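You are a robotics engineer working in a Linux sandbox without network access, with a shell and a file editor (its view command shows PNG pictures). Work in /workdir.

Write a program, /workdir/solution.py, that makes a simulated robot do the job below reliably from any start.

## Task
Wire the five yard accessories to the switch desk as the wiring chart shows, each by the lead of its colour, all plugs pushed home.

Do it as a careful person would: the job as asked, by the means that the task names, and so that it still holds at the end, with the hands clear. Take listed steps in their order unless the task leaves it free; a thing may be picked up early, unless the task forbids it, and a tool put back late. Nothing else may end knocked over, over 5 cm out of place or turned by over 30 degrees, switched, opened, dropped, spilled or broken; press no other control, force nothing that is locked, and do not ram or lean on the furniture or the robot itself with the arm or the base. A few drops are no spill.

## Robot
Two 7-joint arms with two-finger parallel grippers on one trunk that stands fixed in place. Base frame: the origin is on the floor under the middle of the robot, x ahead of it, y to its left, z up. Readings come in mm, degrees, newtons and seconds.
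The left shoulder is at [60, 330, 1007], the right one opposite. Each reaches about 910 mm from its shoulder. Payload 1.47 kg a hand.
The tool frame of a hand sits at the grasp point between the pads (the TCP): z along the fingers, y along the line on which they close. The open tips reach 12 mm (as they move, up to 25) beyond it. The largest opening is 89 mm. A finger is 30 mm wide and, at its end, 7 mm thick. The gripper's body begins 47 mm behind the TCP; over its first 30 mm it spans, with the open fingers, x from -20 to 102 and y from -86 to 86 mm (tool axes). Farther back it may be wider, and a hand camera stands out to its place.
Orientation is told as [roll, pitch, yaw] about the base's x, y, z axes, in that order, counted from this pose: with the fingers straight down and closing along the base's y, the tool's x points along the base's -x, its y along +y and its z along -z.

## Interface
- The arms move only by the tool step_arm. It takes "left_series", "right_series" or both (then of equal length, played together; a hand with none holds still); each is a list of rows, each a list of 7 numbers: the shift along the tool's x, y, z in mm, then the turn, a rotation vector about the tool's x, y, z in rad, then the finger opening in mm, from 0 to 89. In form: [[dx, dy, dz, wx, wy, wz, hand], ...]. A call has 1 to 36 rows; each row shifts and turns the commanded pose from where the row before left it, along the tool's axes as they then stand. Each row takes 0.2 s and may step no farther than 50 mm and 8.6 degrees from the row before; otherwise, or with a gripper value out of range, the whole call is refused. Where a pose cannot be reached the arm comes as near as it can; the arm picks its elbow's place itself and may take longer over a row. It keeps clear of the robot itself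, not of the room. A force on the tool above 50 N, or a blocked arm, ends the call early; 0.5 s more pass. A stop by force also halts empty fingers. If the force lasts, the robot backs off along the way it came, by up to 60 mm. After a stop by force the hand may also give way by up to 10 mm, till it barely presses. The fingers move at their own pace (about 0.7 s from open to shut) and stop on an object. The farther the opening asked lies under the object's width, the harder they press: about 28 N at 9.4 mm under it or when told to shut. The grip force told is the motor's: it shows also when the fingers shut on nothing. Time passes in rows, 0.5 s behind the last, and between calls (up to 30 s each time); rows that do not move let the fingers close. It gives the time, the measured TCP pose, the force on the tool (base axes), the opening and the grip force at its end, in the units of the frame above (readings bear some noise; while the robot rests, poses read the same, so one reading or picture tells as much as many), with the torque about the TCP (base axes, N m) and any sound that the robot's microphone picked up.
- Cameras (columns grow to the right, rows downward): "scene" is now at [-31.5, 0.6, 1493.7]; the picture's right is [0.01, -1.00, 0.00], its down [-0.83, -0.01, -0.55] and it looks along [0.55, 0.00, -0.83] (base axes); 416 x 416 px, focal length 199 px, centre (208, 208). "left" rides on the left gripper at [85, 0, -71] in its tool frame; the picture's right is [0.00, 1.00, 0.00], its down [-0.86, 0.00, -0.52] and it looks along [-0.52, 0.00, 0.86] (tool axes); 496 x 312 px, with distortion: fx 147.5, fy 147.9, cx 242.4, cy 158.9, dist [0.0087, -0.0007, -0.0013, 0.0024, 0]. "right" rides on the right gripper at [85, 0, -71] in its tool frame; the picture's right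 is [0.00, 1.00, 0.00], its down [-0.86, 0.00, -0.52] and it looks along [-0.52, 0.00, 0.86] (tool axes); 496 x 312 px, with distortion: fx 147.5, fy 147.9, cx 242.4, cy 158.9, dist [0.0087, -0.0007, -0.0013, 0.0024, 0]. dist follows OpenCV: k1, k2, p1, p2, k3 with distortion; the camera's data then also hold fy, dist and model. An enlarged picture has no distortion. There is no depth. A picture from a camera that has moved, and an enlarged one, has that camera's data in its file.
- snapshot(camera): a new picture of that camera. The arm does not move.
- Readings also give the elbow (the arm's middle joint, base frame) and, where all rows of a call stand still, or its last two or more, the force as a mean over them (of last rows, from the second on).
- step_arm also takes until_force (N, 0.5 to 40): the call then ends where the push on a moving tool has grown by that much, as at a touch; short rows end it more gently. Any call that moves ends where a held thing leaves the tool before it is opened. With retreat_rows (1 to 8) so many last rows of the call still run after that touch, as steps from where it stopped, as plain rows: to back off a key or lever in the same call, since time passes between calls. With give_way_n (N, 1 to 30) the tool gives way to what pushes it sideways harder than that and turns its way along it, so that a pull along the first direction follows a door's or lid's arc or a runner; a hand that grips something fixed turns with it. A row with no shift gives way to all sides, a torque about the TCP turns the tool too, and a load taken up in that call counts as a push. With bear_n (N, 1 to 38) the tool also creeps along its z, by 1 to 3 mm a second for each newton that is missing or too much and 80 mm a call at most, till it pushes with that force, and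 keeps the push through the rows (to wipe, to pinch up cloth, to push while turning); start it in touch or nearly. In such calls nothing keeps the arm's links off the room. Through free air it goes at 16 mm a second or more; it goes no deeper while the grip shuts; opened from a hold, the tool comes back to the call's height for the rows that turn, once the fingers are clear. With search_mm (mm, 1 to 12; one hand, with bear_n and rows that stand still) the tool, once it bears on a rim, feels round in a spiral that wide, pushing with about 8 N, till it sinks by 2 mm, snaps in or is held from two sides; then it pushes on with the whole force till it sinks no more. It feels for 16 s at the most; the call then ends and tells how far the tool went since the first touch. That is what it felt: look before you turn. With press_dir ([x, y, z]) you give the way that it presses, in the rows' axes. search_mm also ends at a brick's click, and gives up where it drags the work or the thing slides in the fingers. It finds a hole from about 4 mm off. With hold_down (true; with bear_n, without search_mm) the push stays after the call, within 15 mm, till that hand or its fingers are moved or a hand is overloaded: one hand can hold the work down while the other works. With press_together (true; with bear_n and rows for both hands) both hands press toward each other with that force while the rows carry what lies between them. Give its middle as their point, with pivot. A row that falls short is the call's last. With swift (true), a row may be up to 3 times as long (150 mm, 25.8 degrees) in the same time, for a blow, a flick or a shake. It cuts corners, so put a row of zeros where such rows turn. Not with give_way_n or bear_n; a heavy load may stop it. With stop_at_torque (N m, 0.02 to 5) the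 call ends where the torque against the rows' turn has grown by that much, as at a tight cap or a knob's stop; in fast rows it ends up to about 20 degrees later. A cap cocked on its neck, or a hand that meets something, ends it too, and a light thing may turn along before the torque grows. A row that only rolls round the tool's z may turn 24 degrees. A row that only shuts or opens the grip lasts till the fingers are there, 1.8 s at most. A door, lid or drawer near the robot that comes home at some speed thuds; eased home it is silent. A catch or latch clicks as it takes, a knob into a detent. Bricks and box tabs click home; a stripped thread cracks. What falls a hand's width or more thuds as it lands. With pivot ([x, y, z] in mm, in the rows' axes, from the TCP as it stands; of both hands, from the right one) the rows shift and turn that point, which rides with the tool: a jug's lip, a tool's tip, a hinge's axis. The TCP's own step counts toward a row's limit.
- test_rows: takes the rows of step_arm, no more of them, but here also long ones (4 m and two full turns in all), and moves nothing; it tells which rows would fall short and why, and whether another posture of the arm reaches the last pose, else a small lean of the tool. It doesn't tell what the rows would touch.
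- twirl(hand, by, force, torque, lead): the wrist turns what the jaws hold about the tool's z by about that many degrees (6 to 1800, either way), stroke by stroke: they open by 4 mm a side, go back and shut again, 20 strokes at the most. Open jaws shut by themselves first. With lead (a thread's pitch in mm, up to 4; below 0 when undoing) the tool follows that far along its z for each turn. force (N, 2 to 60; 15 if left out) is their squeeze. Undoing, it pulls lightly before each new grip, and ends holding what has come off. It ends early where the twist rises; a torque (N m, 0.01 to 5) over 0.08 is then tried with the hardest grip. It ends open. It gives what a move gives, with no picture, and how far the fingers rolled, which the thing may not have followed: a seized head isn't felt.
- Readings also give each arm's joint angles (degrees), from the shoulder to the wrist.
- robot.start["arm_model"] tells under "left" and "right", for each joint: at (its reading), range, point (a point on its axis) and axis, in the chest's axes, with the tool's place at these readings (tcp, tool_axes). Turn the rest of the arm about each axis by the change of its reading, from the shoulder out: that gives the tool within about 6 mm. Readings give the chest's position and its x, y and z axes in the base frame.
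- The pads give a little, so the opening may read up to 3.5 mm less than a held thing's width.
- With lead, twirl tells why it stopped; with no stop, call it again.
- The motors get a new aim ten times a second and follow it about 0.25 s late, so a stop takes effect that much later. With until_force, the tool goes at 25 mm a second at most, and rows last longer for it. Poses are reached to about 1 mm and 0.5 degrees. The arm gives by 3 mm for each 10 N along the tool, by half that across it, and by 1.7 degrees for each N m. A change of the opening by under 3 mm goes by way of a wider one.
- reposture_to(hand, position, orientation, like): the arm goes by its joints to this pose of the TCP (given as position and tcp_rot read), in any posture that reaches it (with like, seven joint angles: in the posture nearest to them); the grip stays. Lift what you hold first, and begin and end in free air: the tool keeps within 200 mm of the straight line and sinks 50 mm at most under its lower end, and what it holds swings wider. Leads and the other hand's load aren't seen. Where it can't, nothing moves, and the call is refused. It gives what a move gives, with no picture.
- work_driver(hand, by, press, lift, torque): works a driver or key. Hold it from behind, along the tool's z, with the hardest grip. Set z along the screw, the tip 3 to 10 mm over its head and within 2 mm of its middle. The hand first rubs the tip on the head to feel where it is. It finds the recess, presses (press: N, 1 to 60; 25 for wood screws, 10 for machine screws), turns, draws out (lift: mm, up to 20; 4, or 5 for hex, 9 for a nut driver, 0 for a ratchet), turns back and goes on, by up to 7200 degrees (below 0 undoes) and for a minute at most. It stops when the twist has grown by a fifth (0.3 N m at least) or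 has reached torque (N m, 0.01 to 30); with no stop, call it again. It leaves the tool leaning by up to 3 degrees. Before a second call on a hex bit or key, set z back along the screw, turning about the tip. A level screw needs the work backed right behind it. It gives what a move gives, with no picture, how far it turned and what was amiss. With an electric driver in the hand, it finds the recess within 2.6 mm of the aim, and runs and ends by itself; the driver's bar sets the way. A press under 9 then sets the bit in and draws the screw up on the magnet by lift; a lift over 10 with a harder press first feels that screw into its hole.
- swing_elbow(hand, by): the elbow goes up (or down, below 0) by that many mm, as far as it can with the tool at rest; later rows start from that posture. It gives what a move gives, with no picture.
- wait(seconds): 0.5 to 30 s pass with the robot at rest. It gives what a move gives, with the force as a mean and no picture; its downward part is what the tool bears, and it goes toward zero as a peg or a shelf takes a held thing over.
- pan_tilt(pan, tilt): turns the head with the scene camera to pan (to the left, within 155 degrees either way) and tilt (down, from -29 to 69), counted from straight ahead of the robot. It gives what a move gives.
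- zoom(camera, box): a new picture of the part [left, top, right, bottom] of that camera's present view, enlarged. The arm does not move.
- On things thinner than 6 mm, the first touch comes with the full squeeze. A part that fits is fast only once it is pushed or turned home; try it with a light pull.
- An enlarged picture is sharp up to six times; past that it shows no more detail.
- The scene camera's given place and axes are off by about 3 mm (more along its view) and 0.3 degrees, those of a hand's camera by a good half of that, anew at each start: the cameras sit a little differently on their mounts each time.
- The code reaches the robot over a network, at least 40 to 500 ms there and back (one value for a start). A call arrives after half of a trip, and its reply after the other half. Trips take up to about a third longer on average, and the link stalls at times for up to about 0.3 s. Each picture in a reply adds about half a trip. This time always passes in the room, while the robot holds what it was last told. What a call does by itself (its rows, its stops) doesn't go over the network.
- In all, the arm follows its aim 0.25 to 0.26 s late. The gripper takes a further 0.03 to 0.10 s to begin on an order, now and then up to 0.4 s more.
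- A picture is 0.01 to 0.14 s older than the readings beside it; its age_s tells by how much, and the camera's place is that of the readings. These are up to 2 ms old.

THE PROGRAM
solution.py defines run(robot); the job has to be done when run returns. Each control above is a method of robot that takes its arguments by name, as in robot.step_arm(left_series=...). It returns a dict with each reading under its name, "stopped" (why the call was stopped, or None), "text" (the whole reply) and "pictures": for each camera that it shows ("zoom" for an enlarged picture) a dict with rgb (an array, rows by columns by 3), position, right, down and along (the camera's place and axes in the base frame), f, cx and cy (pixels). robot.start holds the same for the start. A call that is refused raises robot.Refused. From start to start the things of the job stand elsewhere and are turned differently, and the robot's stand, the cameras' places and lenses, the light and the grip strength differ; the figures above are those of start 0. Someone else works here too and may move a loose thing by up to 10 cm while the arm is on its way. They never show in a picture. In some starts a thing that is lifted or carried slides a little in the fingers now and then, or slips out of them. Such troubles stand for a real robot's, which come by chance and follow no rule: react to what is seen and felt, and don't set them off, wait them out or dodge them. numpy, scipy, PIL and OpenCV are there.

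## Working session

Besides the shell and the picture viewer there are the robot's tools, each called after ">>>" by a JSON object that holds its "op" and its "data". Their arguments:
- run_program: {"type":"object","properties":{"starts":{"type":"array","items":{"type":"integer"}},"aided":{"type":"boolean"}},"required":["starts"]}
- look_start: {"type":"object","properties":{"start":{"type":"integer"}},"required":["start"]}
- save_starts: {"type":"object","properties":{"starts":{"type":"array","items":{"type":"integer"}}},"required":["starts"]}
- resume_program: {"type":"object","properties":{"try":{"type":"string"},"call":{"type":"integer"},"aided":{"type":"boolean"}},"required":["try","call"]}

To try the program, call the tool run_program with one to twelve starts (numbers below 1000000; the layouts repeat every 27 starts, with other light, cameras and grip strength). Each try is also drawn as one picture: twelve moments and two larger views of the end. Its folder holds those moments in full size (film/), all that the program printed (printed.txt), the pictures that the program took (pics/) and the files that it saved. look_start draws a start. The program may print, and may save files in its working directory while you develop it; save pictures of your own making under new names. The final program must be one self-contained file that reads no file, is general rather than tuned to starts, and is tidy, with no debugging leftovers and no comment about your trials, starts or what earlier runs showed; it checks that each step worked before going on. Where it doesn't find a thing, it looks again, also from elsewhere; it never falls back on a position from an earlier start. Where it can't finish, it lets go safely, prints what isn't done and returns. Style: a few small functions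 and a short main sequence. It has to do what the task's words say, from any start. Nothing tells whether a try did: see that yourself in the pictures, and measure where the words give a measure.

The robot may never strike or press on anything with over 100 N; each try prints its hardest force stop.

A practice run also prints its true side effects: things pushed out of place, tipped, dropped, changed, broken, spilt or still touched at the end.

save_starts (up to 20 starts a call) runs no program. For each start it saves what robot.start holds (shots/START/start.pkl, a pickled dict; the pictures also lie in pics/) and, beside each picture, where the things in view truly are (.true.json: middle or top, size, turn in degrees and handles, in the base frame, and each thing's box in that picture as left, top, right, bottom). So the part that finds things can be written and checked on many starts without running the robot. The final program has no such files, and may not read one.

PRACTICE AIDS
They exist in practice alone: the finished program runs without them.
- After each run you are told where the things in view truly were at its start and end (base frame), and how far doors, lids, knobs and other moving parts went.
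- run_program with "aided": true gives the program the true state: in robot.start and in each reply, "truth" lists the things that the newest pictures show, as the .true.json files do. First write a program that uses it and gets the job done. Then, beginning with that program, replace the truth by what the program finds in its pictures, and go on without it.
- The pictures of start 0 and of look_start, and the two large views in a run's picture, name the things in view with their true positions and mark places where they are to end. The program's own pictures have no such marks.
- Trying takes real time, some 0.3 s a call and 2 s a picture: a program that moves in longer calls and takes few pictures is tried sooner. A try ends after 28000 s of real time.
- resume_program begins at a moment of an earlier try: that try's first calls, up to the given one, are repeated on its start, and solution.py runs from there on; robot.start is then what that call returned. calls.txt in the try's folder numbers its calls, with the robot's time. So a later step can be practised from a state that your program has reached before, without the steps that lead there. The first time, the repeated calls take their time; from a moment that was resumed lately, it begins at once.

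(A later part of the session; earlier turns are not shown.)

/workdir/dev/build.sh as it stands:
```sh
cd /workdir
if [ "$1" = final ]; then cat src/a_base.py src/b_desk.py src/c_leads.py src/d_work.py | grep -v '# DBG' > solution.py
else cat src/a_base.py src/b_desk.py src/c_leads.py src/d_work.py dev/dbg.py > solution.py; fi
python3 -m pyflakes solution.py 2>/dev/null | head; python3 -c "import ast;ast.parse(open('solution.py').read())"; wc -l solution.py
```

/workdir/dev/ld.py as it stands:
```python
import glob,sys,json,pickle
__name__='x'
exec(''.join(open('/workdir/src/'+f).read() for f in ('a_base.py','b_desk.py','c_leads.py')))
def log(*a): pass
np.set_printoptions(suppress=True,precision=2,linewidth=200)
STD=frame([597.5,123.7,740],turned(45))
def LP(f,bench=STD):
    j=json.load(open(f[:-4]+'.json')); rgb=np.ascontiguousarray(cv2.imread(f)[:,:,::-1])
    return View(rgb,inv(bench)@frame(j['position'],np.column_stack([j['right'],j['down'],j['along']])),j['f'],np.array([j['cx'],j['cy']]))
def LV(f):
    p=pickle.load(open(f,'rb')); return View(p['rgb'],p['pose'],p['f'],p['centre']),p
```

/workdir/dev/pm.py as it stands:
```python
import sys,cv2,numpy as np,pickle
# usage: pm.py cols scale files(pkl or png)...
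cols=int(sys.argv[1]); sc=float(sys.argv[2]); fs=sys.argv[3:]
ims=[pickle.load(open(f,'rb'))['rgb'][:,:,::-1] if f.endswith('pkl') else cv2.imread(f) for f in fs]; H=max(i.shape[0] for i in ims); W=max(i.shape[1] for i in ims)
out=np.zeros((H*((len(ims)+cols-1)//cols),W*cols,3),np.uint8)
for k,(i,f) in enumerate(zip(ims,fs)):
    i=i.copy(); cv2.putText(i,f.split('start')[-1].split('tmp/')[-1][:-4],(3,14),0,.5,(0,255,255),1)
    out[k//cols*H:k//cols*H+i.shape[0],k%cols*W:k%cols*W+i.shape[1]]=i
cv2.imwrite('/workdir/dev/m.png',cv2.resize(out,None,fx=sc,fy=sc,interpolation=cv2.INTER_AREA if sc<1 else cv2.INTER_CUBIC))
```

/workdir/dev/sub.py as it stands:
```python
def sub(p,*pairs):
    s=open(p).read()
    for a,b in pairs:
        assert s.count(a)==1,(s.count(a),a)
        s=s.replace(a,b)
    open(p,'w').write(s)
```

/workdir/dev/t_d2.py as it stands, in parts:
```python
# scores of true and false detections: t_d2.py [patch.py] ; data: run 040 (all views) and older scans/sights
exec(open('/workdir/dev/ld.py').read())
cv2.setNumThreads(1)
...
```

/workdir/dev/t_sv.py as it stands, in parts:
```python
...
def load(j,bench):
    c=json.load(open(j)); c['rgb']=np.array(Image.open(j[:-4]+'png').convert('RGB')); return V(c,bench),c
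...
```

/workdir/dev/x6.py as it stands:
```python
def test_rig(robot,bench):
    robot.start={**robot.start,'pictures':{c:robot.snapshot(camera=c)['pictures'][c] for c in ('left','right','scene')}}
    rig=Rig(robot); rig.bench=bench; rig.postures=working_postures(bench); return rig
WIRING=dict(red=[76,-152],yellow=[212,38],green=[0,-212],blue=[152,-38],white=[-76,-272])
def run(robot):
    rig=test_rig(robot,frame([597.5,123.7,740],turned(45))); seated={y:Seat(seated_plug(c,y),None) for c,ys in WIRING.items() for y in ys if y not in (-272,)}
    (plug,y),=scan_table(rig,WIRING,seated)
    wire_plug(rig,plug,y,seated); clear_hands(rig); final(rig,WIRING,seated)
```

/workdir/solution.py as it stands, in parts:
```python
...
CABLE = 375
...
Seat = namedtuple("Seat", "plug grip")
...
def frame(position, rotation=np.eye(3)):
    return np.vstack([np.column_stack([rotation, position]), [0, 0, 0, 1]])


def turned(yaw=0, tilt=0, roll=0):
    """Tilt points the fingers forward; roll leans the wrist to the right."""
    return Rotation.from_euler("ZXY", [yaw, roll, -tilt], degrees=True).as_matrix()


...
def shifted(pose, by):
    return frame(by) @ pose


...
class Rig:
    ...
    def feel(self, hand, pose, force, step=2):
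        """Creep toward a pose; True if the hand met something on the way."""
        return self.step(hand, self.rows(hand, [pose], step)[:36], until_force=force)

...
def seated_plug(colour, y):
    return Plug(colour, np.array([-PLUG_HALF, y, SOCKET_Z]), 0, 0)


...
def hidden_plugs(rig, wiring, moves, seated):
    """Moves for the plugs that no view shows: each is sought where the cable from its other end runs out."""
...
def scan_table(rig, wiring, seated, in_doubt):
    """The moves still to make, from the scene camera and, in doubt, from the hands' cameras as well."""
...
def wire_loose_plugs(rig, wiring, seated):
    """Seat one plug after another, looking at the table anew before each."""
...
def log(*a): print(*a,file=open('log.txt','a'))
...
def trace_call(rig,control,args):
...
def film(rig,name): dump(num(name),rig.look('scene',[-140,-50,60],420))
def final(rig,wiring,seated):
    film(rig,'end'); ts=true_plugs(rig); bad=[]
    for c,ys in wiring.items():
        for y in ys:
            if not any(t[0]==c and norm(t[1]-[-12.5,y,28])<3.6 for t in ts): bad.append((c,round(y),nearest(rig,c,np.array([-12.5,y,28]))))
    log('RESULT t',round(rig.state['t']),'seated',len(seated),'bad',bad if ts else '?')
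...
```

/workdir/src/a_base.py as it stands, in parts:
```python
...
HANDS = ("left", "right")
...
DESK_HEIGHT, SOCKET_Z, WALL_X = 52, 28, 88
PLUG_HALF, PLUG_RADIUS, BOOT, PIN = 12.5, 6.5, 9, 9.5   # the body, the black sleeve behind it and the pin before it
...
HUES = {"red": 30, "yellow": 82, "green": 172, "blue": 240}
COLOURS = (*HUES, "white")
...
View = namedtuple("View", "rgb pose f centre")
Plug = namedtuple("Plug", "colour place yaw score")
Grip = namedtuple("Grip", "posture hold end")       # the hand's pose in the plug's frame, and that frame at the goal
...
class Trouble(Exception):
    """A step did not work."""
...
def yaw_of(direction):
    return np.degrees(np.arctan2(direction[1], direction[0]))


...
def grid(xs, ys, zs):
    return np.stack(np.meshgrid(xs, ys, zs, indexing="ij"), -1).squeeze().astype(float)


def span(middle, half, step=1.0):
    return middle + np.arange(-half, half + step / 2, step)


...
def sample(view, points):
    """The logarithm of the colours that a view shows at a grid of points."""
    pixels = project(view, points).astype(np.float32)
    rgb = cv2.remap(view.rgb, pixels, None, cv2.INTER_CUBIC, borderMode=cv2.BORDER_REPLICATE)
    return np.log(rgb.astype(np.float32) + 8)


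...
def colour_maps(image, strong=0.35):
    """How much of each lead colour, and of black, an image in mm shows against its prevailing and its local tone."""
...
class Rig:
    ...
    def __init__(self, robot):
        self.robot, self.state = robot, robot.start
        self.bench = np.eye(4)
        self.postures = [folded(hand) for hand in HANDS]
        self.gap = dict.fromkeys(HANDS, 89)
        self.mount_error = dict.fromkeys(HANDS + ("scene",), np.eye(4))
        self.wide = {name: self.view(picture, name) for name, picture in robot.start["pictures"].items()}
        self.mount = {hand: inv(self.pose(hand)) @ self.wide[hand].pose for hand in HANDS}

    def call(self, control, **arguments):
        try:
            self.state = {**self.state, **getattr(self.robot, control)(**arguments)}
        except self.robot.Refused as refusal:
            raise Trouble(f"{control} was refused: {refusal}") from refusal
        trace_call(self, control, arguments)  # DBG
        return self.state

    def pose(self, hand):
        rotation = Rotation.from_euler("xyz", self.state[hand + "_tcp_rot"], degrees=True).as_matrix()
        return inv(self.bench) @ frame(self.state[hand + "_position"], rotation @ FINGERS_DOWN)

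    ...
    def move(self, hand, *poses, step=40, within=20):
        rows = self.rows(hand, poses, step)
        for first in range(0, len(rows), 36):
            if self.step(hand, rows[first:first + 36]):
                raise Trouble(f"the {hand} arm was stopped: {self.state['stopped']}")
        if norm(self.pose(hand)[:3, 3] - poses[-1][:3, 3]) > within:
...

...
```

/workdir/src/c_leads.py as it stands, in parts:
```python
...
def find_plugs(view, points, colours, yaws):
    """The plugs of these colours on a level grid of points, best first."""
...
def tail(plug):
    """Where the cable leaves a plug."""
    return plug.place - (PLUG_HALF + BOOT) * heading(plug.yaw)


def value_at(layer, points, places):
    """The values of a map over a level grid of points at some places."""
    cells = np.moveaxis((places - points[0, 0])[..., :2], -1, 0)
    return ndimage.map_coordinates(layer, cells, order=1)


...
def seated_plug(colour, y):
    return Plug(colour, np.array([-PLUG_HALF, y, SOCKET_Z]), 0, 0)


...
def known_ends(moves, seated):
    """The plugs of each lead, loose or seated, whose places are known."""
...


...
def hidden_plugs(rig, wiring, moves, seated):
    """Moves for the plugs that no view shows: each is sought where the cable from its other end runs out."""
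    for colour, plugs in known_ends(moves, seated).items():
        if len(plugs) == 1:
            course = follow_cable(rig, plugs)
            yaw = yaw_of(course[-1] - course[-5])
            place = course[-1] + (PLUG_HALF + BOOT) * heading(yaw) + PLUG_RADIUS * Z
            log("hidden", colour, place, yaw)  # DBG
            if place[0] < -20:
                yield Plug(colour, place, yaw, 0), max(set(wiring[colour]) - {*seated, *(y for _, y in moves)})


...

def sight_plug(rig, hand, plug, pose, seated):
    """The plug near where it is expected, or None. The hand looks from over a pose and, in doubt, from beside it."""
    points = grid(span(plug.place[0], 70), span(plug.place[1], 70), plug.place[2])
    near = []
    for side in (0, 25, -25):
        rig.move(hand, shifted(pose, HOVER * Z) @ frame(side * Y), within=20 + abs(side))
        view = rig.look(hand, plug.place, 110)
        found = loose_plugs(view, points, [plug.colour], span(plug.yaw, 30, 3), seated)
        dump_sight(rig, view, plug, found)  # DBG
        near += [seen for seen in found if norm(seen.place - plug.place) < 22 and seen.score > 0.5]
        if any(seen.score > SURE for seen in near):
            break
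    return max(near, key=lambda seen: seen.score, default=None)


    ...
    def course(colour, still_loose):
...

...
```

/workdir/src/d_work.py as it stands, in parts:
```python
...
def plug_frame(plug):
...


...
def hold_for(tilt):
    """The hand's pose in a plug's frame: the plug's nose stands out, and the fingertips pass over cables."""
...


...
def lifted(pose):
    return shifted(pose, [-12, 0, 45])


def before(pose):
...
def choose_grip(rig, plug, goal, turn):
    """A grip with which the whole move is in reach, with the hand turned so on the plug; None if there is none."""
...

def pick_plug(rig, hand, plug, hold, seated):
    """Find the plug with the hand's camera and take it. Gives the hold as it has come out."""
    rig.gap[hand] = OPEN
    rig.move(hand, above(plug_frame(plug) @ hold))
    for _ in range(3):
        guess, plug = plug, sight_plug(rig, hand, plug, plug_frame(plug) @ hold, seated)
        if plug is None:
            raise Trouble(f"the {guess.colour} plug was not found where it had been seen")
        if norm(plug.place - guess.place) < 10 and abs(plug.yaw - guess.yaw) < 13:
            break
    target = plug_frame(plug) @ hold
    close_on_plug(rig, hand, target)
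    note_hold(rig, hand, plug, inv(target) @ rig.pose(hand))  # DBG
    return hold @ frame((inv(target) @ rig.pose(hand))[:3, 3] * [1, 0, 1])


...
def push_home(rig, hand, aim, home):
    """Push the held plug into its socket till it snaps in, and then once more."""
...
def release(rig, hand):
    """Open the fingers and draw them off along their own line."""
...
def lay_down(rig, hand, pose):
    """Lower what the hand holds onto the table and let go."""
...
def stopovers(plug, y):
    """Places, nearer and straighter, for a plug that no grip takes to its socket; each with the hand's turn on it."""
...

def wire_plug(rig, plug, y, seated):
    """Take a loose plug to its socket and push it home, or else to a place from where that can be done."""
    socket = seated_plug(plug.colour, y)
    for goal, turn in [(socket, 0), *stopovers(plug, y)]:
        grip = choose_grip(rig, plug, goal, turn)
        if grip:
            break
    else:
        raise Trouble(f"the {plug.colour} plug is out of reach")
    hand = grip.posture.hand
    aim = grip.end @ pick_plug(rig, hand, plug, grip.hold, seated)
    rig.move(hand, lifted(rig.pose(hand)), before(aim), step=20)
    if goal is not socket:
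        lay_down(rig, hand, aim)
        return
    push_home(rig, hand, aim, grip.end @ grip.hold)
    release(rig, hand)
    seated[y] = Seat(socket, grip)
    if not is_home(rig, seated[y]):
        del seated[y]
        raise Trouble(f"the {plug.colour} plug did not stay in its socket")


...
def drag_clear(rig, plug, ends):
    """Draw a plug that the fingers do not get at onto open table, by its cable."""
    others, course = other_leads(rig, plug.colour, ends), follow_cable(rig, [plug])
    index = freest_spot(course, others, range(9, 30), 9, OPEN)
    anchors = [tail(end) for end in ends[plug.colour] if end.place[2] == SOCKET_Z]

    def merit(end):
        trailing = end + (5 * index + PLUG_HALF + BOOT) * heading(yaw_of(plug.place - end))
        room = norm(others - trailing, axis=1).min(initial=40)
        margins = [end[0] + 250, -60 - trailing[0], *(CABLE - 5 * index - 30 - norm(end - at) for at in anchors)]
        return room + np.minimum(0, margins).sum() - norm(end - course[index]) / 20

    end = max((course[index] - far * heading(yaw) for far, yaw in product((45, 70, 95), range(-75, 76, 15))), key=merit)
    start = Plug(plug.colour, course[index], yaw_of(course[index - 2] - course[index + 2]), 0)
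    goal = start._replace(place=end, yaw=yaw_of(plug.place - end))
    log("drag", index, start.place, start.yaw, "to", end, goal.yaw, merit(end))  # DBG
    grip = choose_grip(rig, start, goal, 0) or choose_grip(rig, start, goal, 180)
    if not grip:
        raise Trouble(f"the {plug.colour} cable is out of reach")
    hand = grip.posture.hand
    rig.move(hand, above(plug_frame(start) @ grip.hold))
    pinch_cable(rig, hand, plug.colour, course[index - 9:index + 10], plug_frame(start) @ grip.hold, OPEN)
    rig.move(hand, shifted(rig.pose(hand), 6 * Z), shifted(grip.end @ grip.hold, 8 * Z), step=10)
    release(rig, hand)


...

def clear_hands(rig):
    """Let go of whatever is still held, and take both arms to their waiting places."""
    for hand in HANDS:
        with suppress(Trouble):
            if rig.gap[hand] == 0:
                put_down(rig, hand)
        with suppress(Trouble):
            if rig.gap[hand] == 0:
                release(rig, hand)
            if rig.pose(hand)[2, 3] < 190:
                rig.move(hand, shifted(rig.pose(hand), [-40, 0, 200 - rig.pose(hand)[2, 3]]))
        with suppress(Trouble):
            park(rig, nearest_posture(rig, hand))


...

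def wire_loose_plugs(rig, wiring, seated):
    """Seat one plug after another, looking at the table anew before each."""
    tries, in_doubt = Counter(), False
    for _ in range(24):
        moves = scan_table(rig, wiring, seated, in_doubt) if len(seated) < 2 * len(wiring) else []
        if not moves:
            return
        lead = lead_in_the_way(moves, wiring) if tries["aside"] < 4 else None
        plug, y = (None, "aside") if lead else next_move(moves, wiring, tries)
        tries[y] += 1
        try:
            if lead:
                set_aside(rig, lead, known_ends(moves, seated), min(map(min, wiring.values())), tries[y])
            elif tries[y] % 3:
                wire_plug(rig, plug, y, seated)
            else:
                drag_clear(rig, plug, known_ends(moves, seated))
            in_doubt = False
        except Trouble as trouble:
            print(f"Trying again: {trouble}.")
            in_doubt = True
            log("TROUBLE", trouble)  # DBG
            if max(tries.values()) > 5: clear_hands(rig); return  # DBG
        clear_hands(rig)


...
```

>>> {"op": "resume_program", "data": {"try": "043_start1085", "call": 233}}

```text
start 1085: the program crashed; ended at 531 s after 0 calls; force stops 0; side effects: none; picture: runs/046_start1085/film.png
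truly, at the start (base frame, mm): red lead middle [467.0, -120.0, 742.0]; red plug middle [505.0, -13.0, 746.0], turned 147.0 degrees; red plug middle [549.0, -41.0, 746.0], turned 147.0 degrees; yellow lead middle [434.0, 74.0, 743.0]; yellow plug middle [497.0, 169.0, 746.0], turned 133.0 degrees; yellow plug middle [533.0, 131.0, 746.0], turned 133.0 degrees; green lead middle [633.0, -219.0, 743.0]; green plug middle [676.0, -113.0, 746.0], turned 144.0 degrees; green plug middle [719.0, -143.0, 746.0], turned 144.0 degrees; blue lead middle [566.0, -49.0, 743.0]; blue plug middle [628.0, 46.0, 746.0], turned 133.0 degrees; blue plug middle [664.0, 8.0, 746.0], turned 133.0 degrees; white lead middle [287.0, 104.0, 743.0]; white plug middle [355.0, 195.0, 746.0], turned 130.0 degrees; white plug middle [389.0, 155.0, 746.0], turned 130.0 degrees; door lever middle [361.0, 519.0, 1021.0], turned to -0.0 degrees (shut 0.0, open 40.0)
truly, at the end (base frame, mm): red lead middle [440.0, 75.0, 748.0]; red plug middle [534.0, 168.0, 767.0], turned 135.0 degrees; red plug middle [549.0, 43.0, 746.0], turned 98.0 degrees; yellow lead middle [428.0, 130.0, 752.0]; yellow plug middle [439.0, 265.0, 768.0], turned 135.0 degrees; yellow plug middle [562.0, 142.0, 768.0], turned 135.0 degrees; green lead middle [633.0, -219.0, 743.0]; green plug middle [676.0, -113.0, 746.0], turned 144.0 degrees; green plug middle [719.0, -143.0, 746.0], turned 144.0 degrees; blue lead middle [476.0, 83.0, 754.0]; blue plug middle [481.0, 222.0, 768.0], turned 136.0 degrees; white lead middle [756.0, -349.0, 744.0]; white plug middle [743.0, -211.0, 746.0], turned -180.0 degrees; white plug middle [814.0, -277.0, 746.0], turned 175.0 degrees; door lever middle [361.0, 519.0, 1021.0],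 turned to -0.0 degrees (shut 0.0, open 40.0); door middle [157.0, 723.0, 999.0], turned to 0.0 degrees (shut 0.0, open 100.0)
truly, parts that move: door lever turns from 0 (shut) to 40 (open) degrees: -0 at the start, -0 to -0 on the way, -0 at the end; door turns from 0 (shut) to 100 (open) degrees: 0 at the start, 0 to 0 on the way, 0 at the end
Traceback (most recent call last):
  File "solution.py", line 1142, in run
    rig=test_rig(robot,frame([597.5,123.7,740],turned(45))); seated={y:Seat(seated_plug(c,y),None) for c,ys in WIRING.items() for y in ys if y in (212,38,152,-38,76)}
        ^^^^^^^^
NameError: name 'test_rig' is not defined
```

```bash
cd /workdir && d=$(ls -d runs/046*); grep -vE "pre|hold|push" $d/log.txt | cut -c1-200; python3 dev/pm.py 4 0.9 $(ls $d/sight0[0-5].pkl) $d/end00.pkl
```

```text
grep: runs/046_start1085/log.txt: No such file or directory
ls: cannot access 'runs/046_start1085/sight0[0-5].pkl': No such file or directory
Traceback (most recent call last):
  File "/workdir/dev/pm.py", line 4, in <module>
    ims=[pickle.load(open(f,'rb'))['rgb'][:,:,::-1] if f.endswith('pkl') else cv2.imread(f) for f in fs]; H=max(i.shape[0] for i in ims); W=max(i.shape[1] for i in ims)
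                     ~~~~^^^^^^^^
FileNotFoundError: [Errno 2] No such file or directory: 'runs/046_start1085/end00.pkl'
```

View /workdir/dev/m.png

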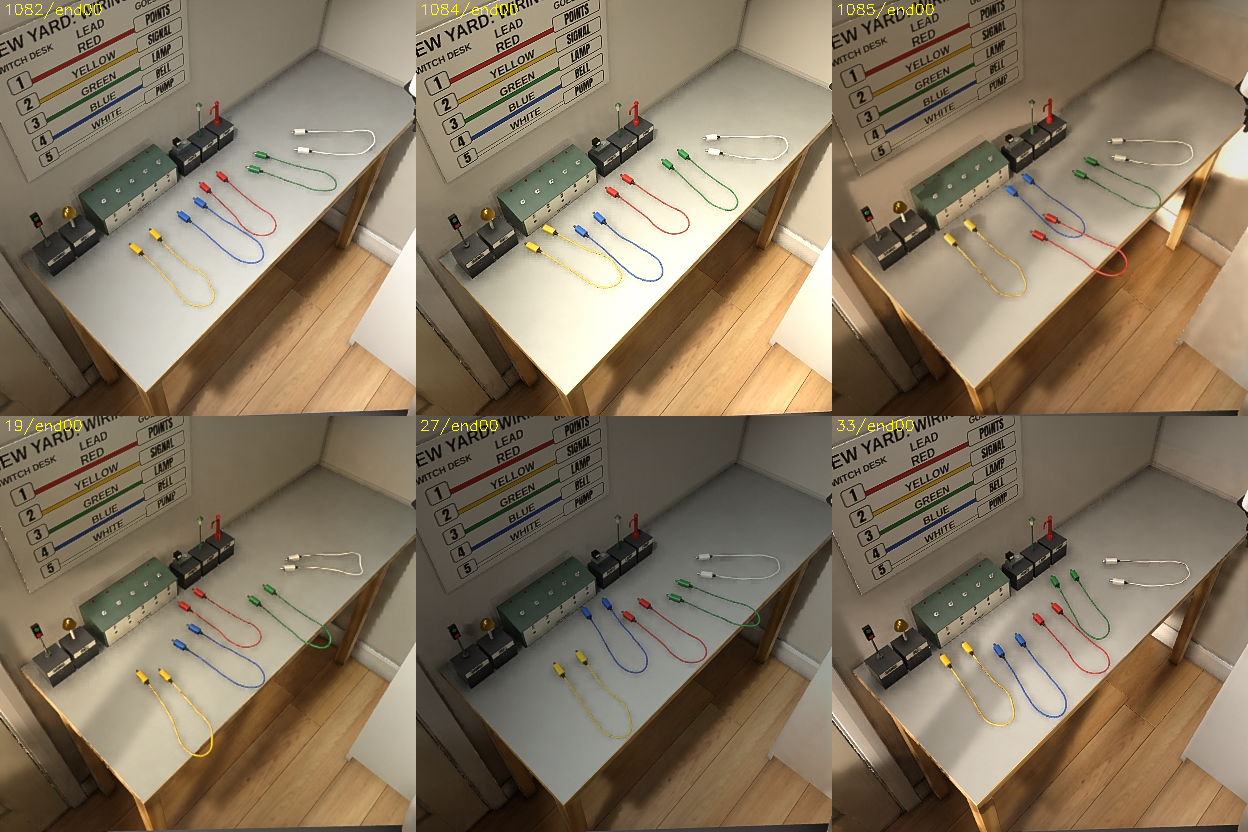

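```bash
cd /workdir && head -4 dev/x6.py > dev/rigstub.py; cat dev/rigstub.py | cut -c1-80; cat > dev/x11.py <<'E'
def run(robot):
    rig=test_rig(robot,frame([597.5,123.7,740],turned(45))); seated={y:Seat(seated_plug(c,y),None) for c,ys in WIRING.items() for y in ys if y in (212,38,152,-38,76)}
    moves=scan_table(rig,WIRING,seated,False)
    log(list(hidden_plugs(rig,WIRING,[m for m in moves if m[0].colour!='red'],seated)))
    wire_loose_plugs(rig,WIRING,seated); final(rig,WIRING,seated)
E
bash dev/build.sh; cat dev/rigstub.py dev/x11.py >> solution.py
```

```text
def test_rig(robot,bench):
    robot.start={**robot.start,'pictures':{c:robot.snapshot(camera=c)['pictures'
    rig=Rig(robot); rig.bench=bench; rig.postures=working_postures(bench); retur
WIRING=dict(red=[76,-152],yellow=[212,38],green=[0,-212],blue=[152,-38],white=[-
1140 solution.py
```

>>> {"op": "resume_program", "data": {"try": "043_start1085", "call": 233}}

```text
start 1085: the program ran to its end; ended at 984 s after 224 calls; force stops 0; side effects: none; picture: runs/047_start1085/film.png
truly, at the start (base frame, mm): red lead middle [467.0, -120.0, 742.0]; red plug middle [505.0, -13.0, 746.0], turned 147.0 degrees; red plug middle [549.0, -41.0, 746.0], turned 147.0 degrees; yellow lead middle [434.0, 74.0, 743.0]; yellow plug middle [497.0, 169.0, 746.0], turned 133.0 degrees; yellow plug middle [533.0, 131.0, 746.0], turned 133.0 degrees; green lead middle [633.0, -219.0, 743.0]; green plug middle [676.0, -113.0, 746.0], turned 144.0 degrees; green plug middle [719.0, -143.0, 746.0], turned 144.0 degrees; blue lead middle [566.0, -49.0, 743.0]; blue plug middle [628.0, 46.0, 746.0], turned 133.0 degrees; blue plug middle [664.0, 8.0, 746.0], turned 133.0 degrees; white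 lead middle [287.0, 104.0, 743.0]; white plug middle [355.0, 195.0, 746.0], turned 130.0 degrees; white plug middle [389.0, 155.0, 746.0], turned 130.0 degrees; door lever middle [361.0, 519.0, 1021.0], turned to -0.0 degrees (shut 0.0, open 40.0)
truly, at the end (base frame, mm): red lead middle [545.0, 28.0, 753.0]; red plug middle [535.0, 168.0, 767.0], turned 137.0 degrees; red plug middle [696.0, 7.0, 768.0], turned 135.0 degrees; yellow lead middle [428.0, 130.0, 752.0]; yellow plug middle [439.0, 265.0, 768.0], turned 135.0 degrees; yellow plug middle [562.0, 142.0, 768.0], turned 135.0 degrees; green lead middle [593.0, -29.0, 754.0]; green plug middle [588.0, 114.0, 768.0], turned 135.0 degrees; green plug middle [738.0, -35.0, 768.0], turned 135.0 degrees; blue lead middle [571.0, 21.0, 759.0]; blue plug middle [515.0, 176.0, 753.0], turned 170.0 degrees; blue plug middle [676.0, 35.0, 749.0], turned 140.0 degrees; white lead middle [642.0, -82.0, 755.0]; white plug middle [642.0, 61.0, 767.0], turned 135.0 degrees; white plug middle [780.0, -79.0, 768.0], turned 136.0 degrees; door lever middle [361.0, 519.0, 1021.0], turned to -0.0 degrees (shut 0.0, open 40.0)
truly, parts that move: door lever turns from 0 (shut) to 40 (open) degrees: -0 at the start, -0 to -0 on the way, -0 at the end; door turns from 0 (shut) to 100 (open) degrees: 0 at the start, 0 to 0 on the way, 0 at the end
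```

```bash
cd /workdir && d=$(ls -d runs/047*); grep -vE "pre|hold|push" $d/log.txt | cut -c1-200; python3 dev/pm.py 4 0.9 $(ls $d/sight0[0-6].pkl) $d/end00.pkl
```

```text
scan00 t=531 g(-108,-217,10|1.0) g(-100,-269,10|1.0) w(-131,-335,40|1.3) w(-128,-430,40|1.7)
scan02 t=568 r(-93,-27,-30|1.1) g(-112,-227,10|1.3) g(-103,-278,10|1.2) w(-133,-344,40|1.7) w(-131,-440,40|1.7)
hidden red [-79.8 -19.5   6.5] -29.250128532496536
[(Plug(colour='red', place=array([-79.8, -19.5,   6.5]), yaw=np.float64(-29.250128532496536), score=0), -152)]
scan06 t=595 g(-108,-217,10|1.0) g(-100,-268,10|1.0) w(-131,-335,40|1.3) w(-128,-430,40|1.7)
scan08 t=634 r(-94,-26,-30|1.1) g(-112,-227,10|1.3) g(-103,-278,10|1.2) w(-132,-344,40|1.7) w(-131,-440,40|1.7)
plan 28.0 red [-94.  -26.    6.5] -30.0 -> -152
grip left -140 tilt 8 roll 0 turn 0 [ -12.5 -152.    28. ] 0
  sight00 off [2. 5. 0.] 6 score 0.30
  sight01 off [4. 5. 0.] -9 score 0.47
  sight02 off [2. 4. 0.] 0 score 0.68
  HEARD 677 ['heard: pop, pop']
  sight03 off [3. 2. 0.] 0 score 1.19
scan12 t=699 g(-108,-217,10|1.0) g(-100,-268,10|1.0) w(-131,-335,40|1.3) w(-128,-430,40|1.7)
scan14 t=736 g(-112,-227,10|1.3) g(-103,-278,10|1.2) w(-132,-344,40|1.7) w(-131,-440,40|1.7)
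plan 5.0 green [-112.  -227.     6.5] 10.0 -> 0
grip right 100 tilt 8 roll 0 turn 0 [-12.5   0.   28. ] 0
  sight04 off [6. 3. 0.] 0 score 1.27
  sight05 off [ 5. -2.  0.] 0 score 1.26
scan18 t=798 g(-95,-260,-60|1.0) w(-131,-335,40|1.3) w(-128,-430,40|1.7)
plan 2.6 green [ -95.  -260.     6.5] -60.0 -> -212
grip right -145 tilt 20 roll 0 turn 0 [ -12.5 -212.    28. ] 0
  sight06 off [ -4. -12.   0.] -3 score 1.44
  sight07 off [0. 0. 0.] 0 score 1.45
  sight08 off [ 6. -2.  0.] 0 score 1.22
scan20 t=855 w(-131,-335,40|1.3) w(-128,-430,40|1.7)
plan 2.6 white [-131.  -335.     6.5] 40.0 -> -76
grip right 100 tilt 8 roll 0 turn 0 [-12.5 -76.   28. ] 0
  sight09 off [ 3. -3.  0.] 3 score 1.49
  sight10 off [ 3. -2.  0.] 0 score 1.27
scan22 t=909 w(-128,-369,-80|1.3)
plan 0.0 white [-128.  -369.     6.5] -80.0 -> -272
grip right -145 tilt 20 roll -15 turn 0 [ -12.5 -272.    28. ] 0
  sight11 off [ -5. -11.   0.] 0 score 1.57
  sight12 off [0. 1. 0.] 0 score 0.93
  sight13 off [-2.  0.  0.] -3 score 1.51
  sight14 off [ 6. -3.  0.] 0 score 1.27
RESULT t 983 seated 10 bad ?
```

View /workdir/dev/m.png

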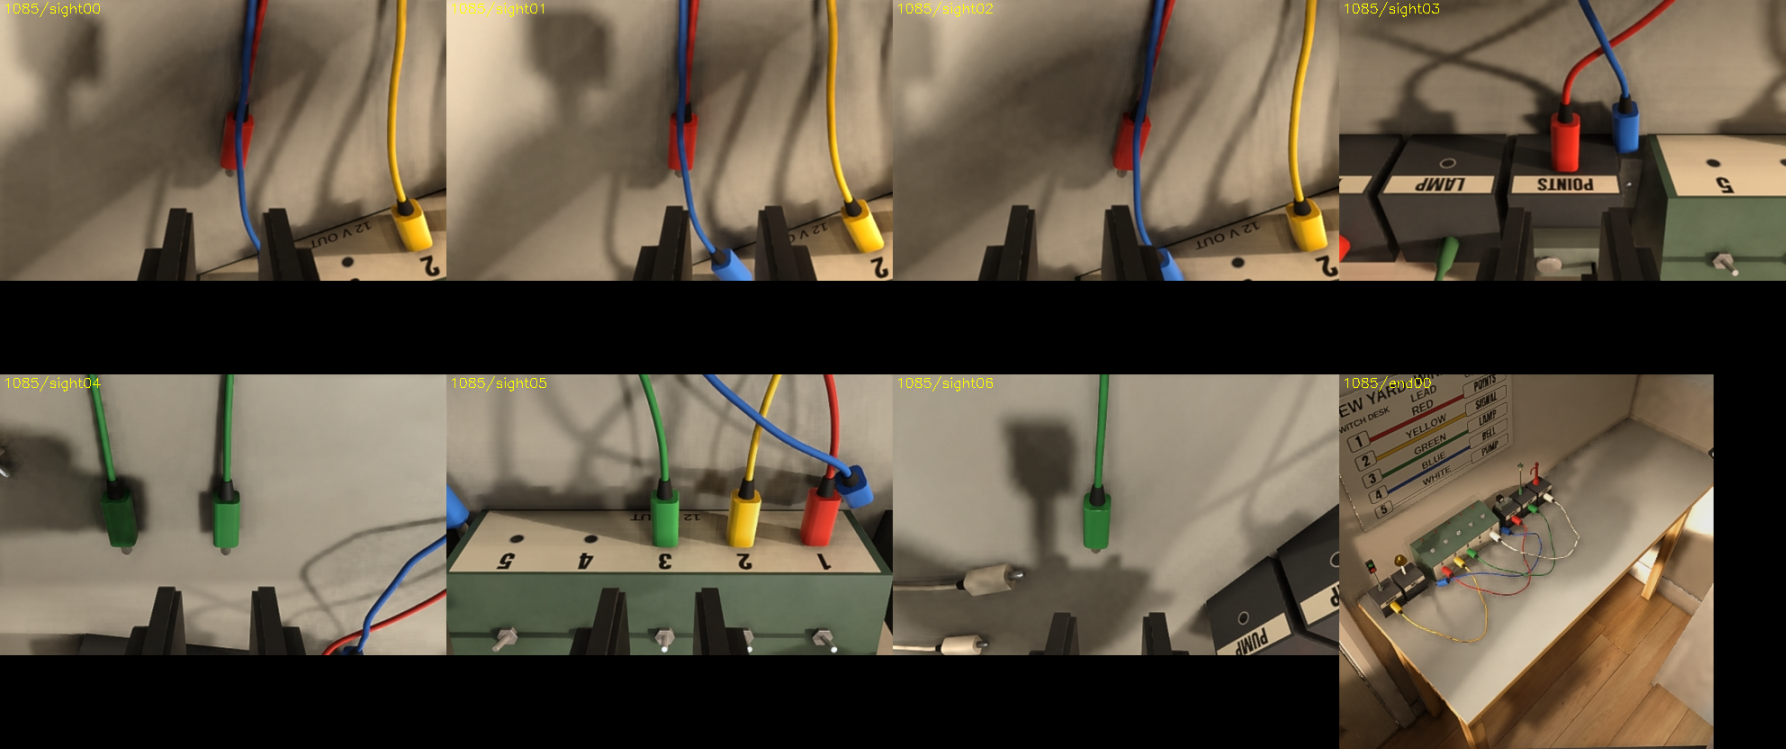

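```bash
cd /workdir && cat > /tmp/r7.py <<'E'
exec(open('/workdir/dev/ld.py').read())
def coverage(view,plug):
    points = grid(span(plug.place[0], 70), span(plug.place[1], 70), plug.place[2] + 4)
    image = sample(view, points)
    top = plug.place + grid(span(-1, 11), span(0, 3.5), 0) @ turned(plug.yaw).T
    faint, strong = ({k: value_at(m, points, top) for k,m in colour_maps(image,s).items()} for s in (0.14,0.35))
    own = faint[plug.colour] if plug.colour in HUES else np.ones(top.shape[:2])
    oth = sum(strong[c] for c in HUES if c!=plug.colour)
    light = value_at(image.max(-1),points,top); lit = light>np.median(light)-0.3
    return round(np.mean((own < 0.1)),2), round(np.mean((own < 0.1)&lit),2), round(np.mean(oth>0.6),2)
R=[(coverage(LV(f)[0],Plug(*p)),f[14:],p[0]) for s,c,f,p in pickle.load(open('/tmp/R.pkl','rb'))]
for k in range(3):
    R.sort(key=lambda r:-r[0][k]); print(R[:5])
v=LP('/workdir/runs/043_start1082/pics/544_zoom.png'); p=find_plugs(v,grid(span(-80,70),span(-280,70),6.5),['green'],range(-180,180,6))[0]; print(p,coverage(v,p))
for i in range(3):
    v,o=LV(f'/workdir/runs/047_start1085/sight0{i}.pkl'); p=[p for p in find_plugs(v,grid(span(-90,70),span(-28,70),6.5),['red'],span(-30,30,3)) if norm(p.place-[-92,-22,6.5])<20][0]; print(p,coverage(v,p))
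for d in sorted(glob.glob('/workdir/runs/0[34]*1099')):
    for f in sorted(glob.glob(d+'/pics/*zoom.png')):
        v=LP(f); eye=v.pose[:3,3]
        if not 130<eye[2]<200: continue
        ray=v.pose[:3,:3]@[*(np.array([248,156])-v.centre)/v.f,1]; c=eye+ray*(6.5-eye[2])/ray[2]
        ps=[p for p in find_plugs(v,grid(span(c[0],50),span(c[1],50),6.5),COLOURS,range(-180,180,8)) if p.score>.6 and norm(p.place-c)<25 and p.place[0]<-25]
        if ps and max(coverage(v,ps[0]))>0: print(f[-30:],ps[0].colour,round(ps[0].score,2),coverage(v,ps[0]))
E
python3 /tmp/r7.py | sed 's/np.float64//g'; grep -ho "heard: [a-z, ]*" runs/*/moves.txt | sort | uniq -c
```

```text
[(((0.11), (0.11), (0.0)), '020_start28/sight10.pkl', 'red'), (((0.0), (0.0), (0.0)), '040_start16/sight00.pkl', 'white'), (((0.0), (0.0), (0.0)), '026_start40/sight02.pkl', 'blue'), (((0.0), (0.0), (0.0)), '025_start37/sight06.pkl', 'blue'), (((0.0), (0.0), (0.0)), '020_start29/sight16.pkl', 'white')]
[(((0.11), (0.11), (0.0)), '020_start28/sight10.pkl', 'red'), (((0.0), (0.0), (0.0)), '040_start16/sight00.pkl', 'white'), (((0.0), (0.0), (0.0)), '026_start40/sight02.pkl', 'blue'), (((0.0), (0.0), (0.0)), '025_start37/sight06.pkl', 'blue'), (((0.0), (0.0), (0.0)), '020_start29/sight16.pkl', 'white')]
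[(((0.11), (0.11), (0.0)), '020_start28/sight10.pkl', 'red'), (((0.0), (0.0), (0.0)), '040_start16/sight00.pkl', 'white'), (((0.0), (0.0), (0.0)), '026_start40/sight02.pkl', 'blue'), (((0.0), (0.0), (0.0)), '025_start37/sight06.pkl', 'blue'), (((0.0), (0.0), (0.0)), '020_start29/sight16.pkl', 'white')]
Plug(colour='green', place=array([ -86. , -291. ,    6.5]), yaw=(-72.0), score=(1.0671241283416748)) ((0.2), (0.2), (0.0))
Plug(colour='red', place=array([-92. , -21. ,   6.5]), yaw=(-24.0), score=(0.303220272064209)) ((0.36), (0.28), (0.27))
Plug(colour='red', place=array([-90. , -21. ,   6.5]), yaw=(-39.0), score=(0.47831234335899353)) ((0.36), (0.23), (0.26))
Plug(colour='red', place=array([-92. , -22. ,   6.5]), yaw=(-30.0), score=(0.682977020740509)) ((0.22), (0.15), (0.18))
41_start1099/pics/399_zoom.png blue 1.17 ((0.09), (0.09), (0.0))
41_start1099/pics/442_zoom.png green 0.82 ((0.23), (0.16), (0.03))
41_start1099/pics/444_zoom.png green 0.83 ((0.11), (0.1), (0.0))
41_start1099/pics/446_zoom.png green 0.75 ((0.24), (0.15), (0.0))
41_start1099/pics/579_zoom.png white 0.74 ((0.0), (0.0), (0.11))
41_start1099/pics/618_zoom.png white 0.64 ((0.0), (0.0), (0.01))
      1 heard: pop, pop
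    181 heard: snap
      1 heard: thud, thud
```

```bash
cd /workdir && python3 - <<'E'
exec(open('dev/sub.py').read())
sub('src/a_base.py',
('Plug = namedtuple("Plug", "colour place yaw score")','Plug = namedtuple("Plug", "colour place yaw score covered", defaults=(0, False))'),
('''        self.gap = dict.fromkeys(HANDS, 89)
''','''        self.gap = dict.fromkeys(HANDS, 89)
        self.heard_pop = False
'''),
('''        trace_call(self, control, arguments)  # DBG
''','''        self.heard_pop |= "pop" in self.state["text"]
        trace_call(self, control, arguments)  # DBG
'''))
sub('src/c_leads.py',
("np.array([-PLUG_HALF, y, SOCKET_Z]), 0, 0)","np.array([-PLUG_HALF, y, SOCKET_Z]), 0)"),
("yield Plug(colour, place, yaw, 0), max","yield Plug(colour, place, yaw), max"),
('''def sight_plug(rig''','''def is_covered(view, points, plug):
    """Whether another cable lies on a plug: a part of its top then does not show its colour."""
    image = sample(view, points + 4 * Z)
    if plug.colour in HUES:
        foreign = colour_maps(image, strong=0.14)[plug.colour] < 0.1
    else:
        foreign = sum(map(colour_maps(image).get, HUES)) > 0.6
    top = plug.place + grid(span(-1, 11), span(0, 3.5), 0) @ turned(plug.yaw).T
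    return value_at(foreign.astype(float), points, top).mean() > 0.14


def sight_plug(rig'''),
('''        near += [seen for seen in found if norm(seen.place - plug.place) < 22 and seen.score > 0.5]
''','''        near += [seen._replace(covered=is_covered(view, points, seen))
                 for seen in found if norm(seen.place - plug.place) < 22 and seen.score > 0.5]
'''))
sub('src/d_work.py',
('''def pick_plug(rig, hand, plug, hold, seated):
    """Find the plug with the hand's camera and take it. Gives the hold as it has come out."""
''','''def hover_over(rig, hand, plug, hold, seated):
    """Bring the hand over a plug, and give the plug as the hand's camera shows it."""
'''),
('''            break
    target = plug_frame(plug) @ hold
''','''            break
    return plug


def pick_plug(rig, hand, plug, hold):
    """Take a plug. Gives the hold as it has come out."""
    target = plug_frame(plug) @ hold
'''),
('''def wire_plug(rig, plug, y, seated):
    """Take a loose plug to its socket and push it home, or else to a place from where that can be done."""
    socket = seated_plug(plug.colour, y)
    for goal, turn in [(socket, 0), *stopovers(plug, y)]:
        grip = choose_grip(rig, plug, goal, turn)
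        if grip:
            break
    else:
        raise Trouble(f"the {plug.colour} plug is out of reach")
    hand = grip.posture.hand
    aim = grip.end @ pick_plug(rig, hand, plug, grip.hold, seated)
    rig.move(hand, lifted(rig.pose(hand)), before(aim), step=20)
    if goal is not socket:
        lay_down(rig, hand, aim)
        return
    push_home(rig, hand, aim, grip.end @ grip.hold)
    release(rig, hand)
    seated[y] = Seat(socket, grip)
''','''def plan_grip(rig, plug, y):
    """A grip that takes a plug to its socket, or else to a place from where that can be done."""
    for goal, turn in [(seated_plug(plug.colour, y), 0), *stopovers(plug, y)]:
        grip = choose_grip(rig, plug, goal, turn)
        if grip:
            return grip
    raise Trouble(f"the {plug.colour} plug is out of reach")


def carry_plug(rig, plug, y, grip, seated):
    """Take a loose plug to where the grip ends; push it home if that is its socket, and else lay it down."""
    hand = grip.posture.hand
    aim = grip.end @ pick_plug(rig, hand, plug, grip.hold)
    rig.move(hand, lifted(rig.pose(hand)), before(aim), step=20)
    if grip.end[2, 3] < SOCKET_Z:
        lay_down(rig, hand, aim)
        return
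    push_home(rig, hand, aim, grip.end @ grip.hold)
    release(rig, hand)
    seated[y] = Seat(seated_plug(plug.colour, y), grip)
'''),
("yaw_of(course[index - 2] - course[index + 2]), 0)","yaw_of(course[index - 2] - course[index + 2]))"),
('''def wire_loose_plugs(rig, wiring, seated):''','''def wire_plug(rig, plug, y, ends, seated, attempt):
    """Wire a loose plug; but at every third attempt, and at first where a cable lies on it, only draw it clear."""
    if attempt % 3:
        grip = plan_grip(rig, plug, y)
        plug = hover_over(rig, grip.posture.hand, plug, grip.hold, seated)
        log("  covered", plug.covered) if plug.covered else None  # DBG
        if attempt > 4 or not plug.covered:
            carry_plug(rig, plug, y, grip, seated)
            return
        clear_hands(rig)
    drag_clear(rig, plug, ends)


def wire_loose_plugs(rig, wiring, seated):'''),
('''            elif tries[y] % 3:
                wire_plug(rig, plug, y, seated)
            else:
                drag_clear(rig, plug, known_ends(moves, seated))
''','''            else:
                wire_plug(rig, plug, y, known_ends(moves, seated), seated, tries[y])
'''),
('''  # DBG
        clear_hands(rig)


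def inspect(rig, seated):
    """Look at every seated plug again, and strike off those that have come out."""
''','''  # DBG
        clear_hands(rig)
        if rig.heard_pop:
            inspect(rig, seated)


def inspect(rig, seated):
    """Look at every seated plug again, and strike off those that have come out."""
    rig.heard_pop = False
'''))
E
cat > dev/x11.py <<'E'
def run(robot):
    rig=test_rig(robot,frame([597.5,123.7,740],turned(45)))
    seated={y:Seat(seated_plug(c,y),Grip(rig.postures[0],hold_for(8),plug_frame(seated_plug(c,y)))) for c,ys in WIRING.items() for y in ys if y in (212,38,152,-38,76)}
    for k in range(1,5):
        moves=scan_table(rig,WIRING,seated,False); plug,y=[m for m in moves if m[0].colour=='red'][0]
        try: wire_plug(rig,plug,y,known_ends(moves,seated),seated,k)
        except Trouble as t: log('TROUBLE',t)
        clear_hands(rig); film(rig,'st')
        if y in seated: break
E
bash dev/build.sh; cat dev/rigstub.py dev/x11.py >> solution.py
```

```text
1175 solution.py
```

>>> {"op": "resume_program", "data": {"try": "043_start1085", "call": 233}}

```text
start 1085: the program ran to its end; ended at 753 s after 95 calls; force stops 0; side effects: none; picture: runs/048_start1085/film.png
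truly, at the start (base frame, mm): red lead middle [467.0, -120.0, 742.0]; red plug middle [505.0, -13.0, 746.0], turned 147.0 degrees; red plug middle [549.0, -41.0, 746.0], turned 147.0 degrees; yellow lead middle [434.0, 74.0, 743.0]; yellow plug middle [497.0, 169.0, 746.0], turned 133.0 degrees; yellow plug middle [533.0, 131.0, 746.0], turned 133.0 degrees; green lead middle [633.0, -219.0, 743.0]; green plug middle [676.0, -113.0, 746.0], turned 144.0 degrees; green plug middle [719.0, -143.0, 746.0], turned 144.0 degrees; blue lead middle [566.0, -49.0, 743.0]; blue plug middle [628.0, 46.0, 746.0], turned 133.0 degrees; blue plug middle [664.0, 8.0, 746.0], turned 133.0 degrees; white lead middle [287.0, 104.0, 743.0]; white plug middle [355.0, 195.0, 746.0], turned 130.0 degrees; white plug middle [389.0, 155.0, 746.0], turned 130.0 degrees; door lever middle [361.0, 519.0, 1021.0], turned to -0.0 degrees (shut 0.0, open 40.0)
truly, at the end (base frame, mm): red lead middle [548.0, -7.0, 749.0]; red plug middle [495.0, 140.0, 747.0], turned 164.0 degrees; red plug middle [696.0, 7.0, 768.0], turned 135.0 degrees; yellow lead middle [430.0, 129.0, 751.0]; yellow plug middle [439.0, 265.0, 768.0], turned 135.0 degrees; yellow plug middle [562.0, 142.0, 768.0], turned 135.0 degrees; green lead middle [633.0, -219.0, 743.0]; green plug middle [676.0, -113.0, 746.0], turned 144.0 degrees; green plug middle [719.0, -143.0, 746.0], turned 144.0 degrees; blue lead middle [479.0, 81.0, 753.0]; blue plug middle [481.0, 222.0, 768.0], turned 136.0 degrees; blue plug middle [615.0, 88.0, 768.0], turned 135.0 degrees; white lead middle [756.0, -349.0, 744.0]; white plug middle [743.0, -211.0, 746.0], turned -180.0 degrees; white plug middle [814.0, -277.0, 746.0], turned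 175.0 degrees; door lever middle [361.0, 519.0, 1021.0], turned to -0.0 degrees (shut 0.0, open 40.0)
truly, parts that move: door lever turns from 0 (shut) to 40 (open) degrees: -0 at the start, -0 to -0 on the way, -0 at the end; door turns from 0 (shut) to 100 (open) degrees: 0 at the start, 0 to 0 on the way, 0 at the end
```

```bash
cd /workdir && d=$(ls -d runs/048*); grep -vE "pre|hold|push" $d/log.txt | cut -c1-200; python3 dev/pm.py 4 0.9 $(ls $d/over*.pkl $d/bend*.pkl $d/sight0[3-6].pkl $d/st*.pkl)
```

```text
scan00 t=531 g(-108,-217,10|1.0) g(-100,-269,10|1.0) w(-131,-335,40|1.3) w(-128,-430,40|1.7)
scan02 t=571 r(-93,-27,-30|1.1) g(-112,-227,10|1.3) g(-103,-278,10|1.2) w(-132,-344,40|1.7) w(-131,-441,40|1.7)
grip left -140 tilt 8 roll 0 turn 0 [ -12.5 -152.    28. ] 0
  sight00 off [-1.  7.  0.] 6 score 0.32
  sight01 off [3. 6. 0.] -9 score 0.47
  sight02 off [1. 5. 0.] 0 score 0.72
  covered True
drag 26 [-204.9   77.     0. ] -58.25081586262987 to [-229.5  168.8    0. ] -54.22253028827248 15.199971625058446
grip left -140 tilt 8 roll 0 turn 0 [-229.5  168.8    0. ] -54.22253028827248
  bend 0.61 [ 1. -1.  0.]
  pinch [-210.    86.7   27. ] 10.8
  pinch [-210.    86.5   26.9] 2.7
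  HEARD 640 ['heard: pop']
scan06 t=650 r(-140,45,-60|1.3) g(-108,-217,10|1.0) g(-100,-268,10|1.0) w(-131,-335,40|1.3) w(-128,-430,40|1.7)
scan08 t=690 r(-145,44,-60|1.4) g(-112,-227,10|1.3) g(-103,-278,10|1.2) w(-133,-344,40|1.7) w(-131,-440,40|1.7)
grip left -140 tilt 8 roll 0 turn 0 [ -12.5 -152.    28. ] 0
  sight03 off [ 2. -2.  0.] 0 score 1.49
  sight04 off [2. 2. 0.] 0 score 1.49
```

View /workdir/dev/m.png

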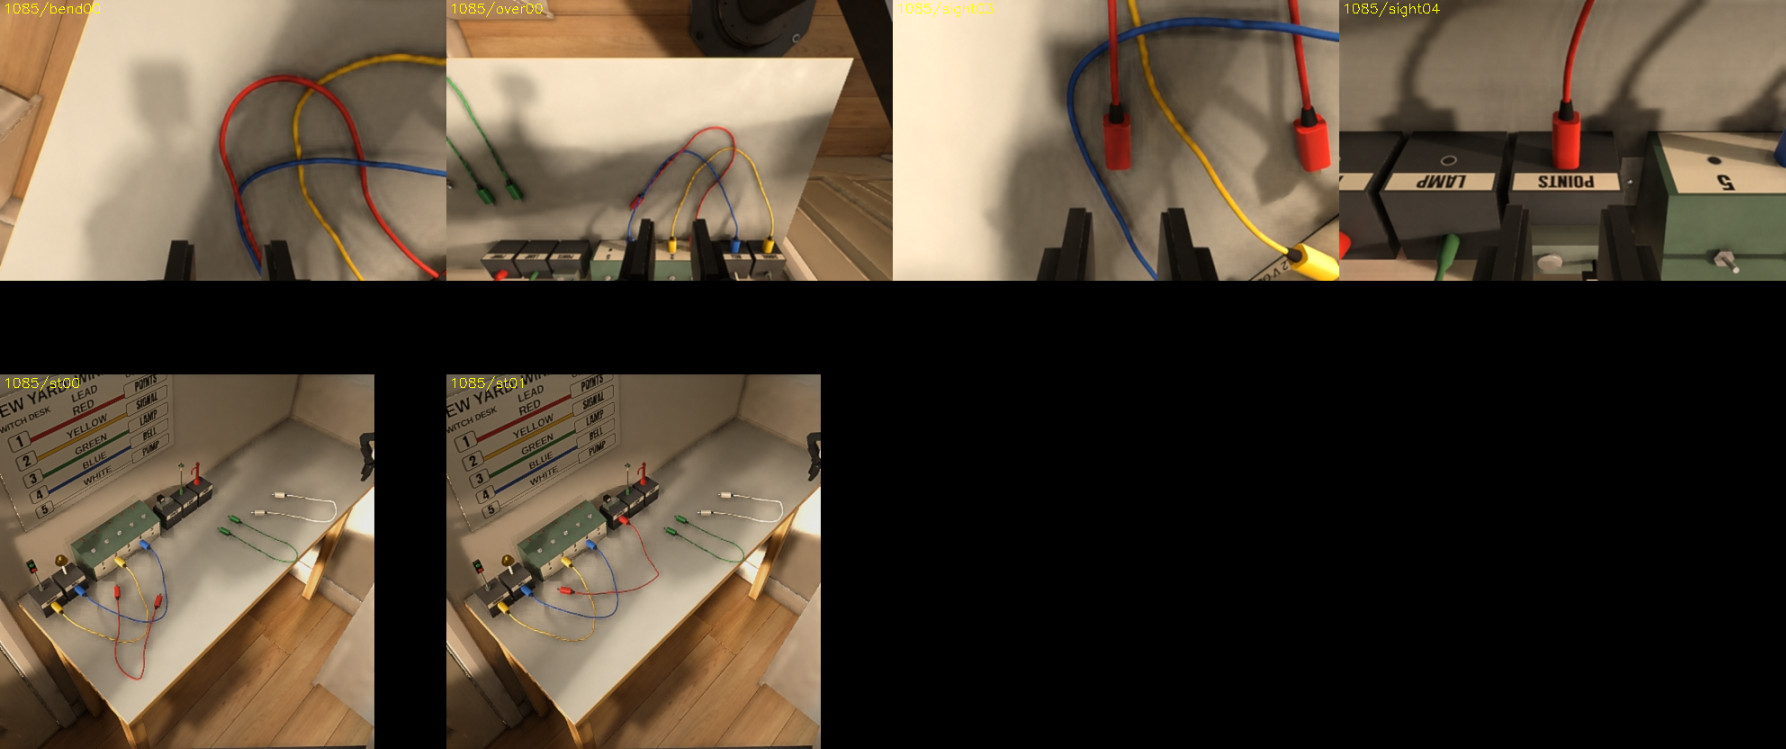

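```bash
cd /workdir && python3 - <<'E'
exec(open('dev/sub.py').read())
sub('src/d_work.py',
('''        margins = [end[0] + 250, -60 - trailing[0], *(CABLE - 5 * index - 30 - norm(end - at) for at in anchors)]
        return room + np.minimum(0, margins).sum() - norm(end - course[index]) / 20
''','''        margins = [end[0] + 250, -60 - trailing[0], *(CABLE - 5 * index - 55 - norm(end - at) for at in anchors)]
        return room + 2 * np.minimum(0, margins).sum() - norm(end - course[index]) / 20
'''),
("product((45, 70, 95), range(-75, 76, 15))","product((45, 70, 95), range(-90, 91, 15))"),
('''    rig.move(hand, shifted(rig.pose(hand), 6 * Z), shifted(grip.end @ grip.hold, 8 * Z), step=10)
''','''    rig.move(hand, shifted(rig.pose(hand), 6 * Z))
    rig.feel(hand, shifted(grip.end @ grip.hold, 8 * Z), 2.5, step=3)
'''))
E
cat > dev/x11.py <<'E'
def run(robot):
    rig=test_rig(robot,frame([597.5,123.7,740],turned(45)))
    seated={y:Seat(seated_plug(c,y),Grip(rig.postures[0],hold_for(8),plug_frame(seated_plug(c,y)))) for c,ys in WIRING.items() for y in ys if y in (212,38,152,-38,76)}
    wire_loose_plugs(rig,WIRING,seated); final(rig,WIRING,seated)
E
bash dev/build.sh; cat dev/rigstub.py dev/x11.py >> solution.py
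```

```text
1176 solution.py
```

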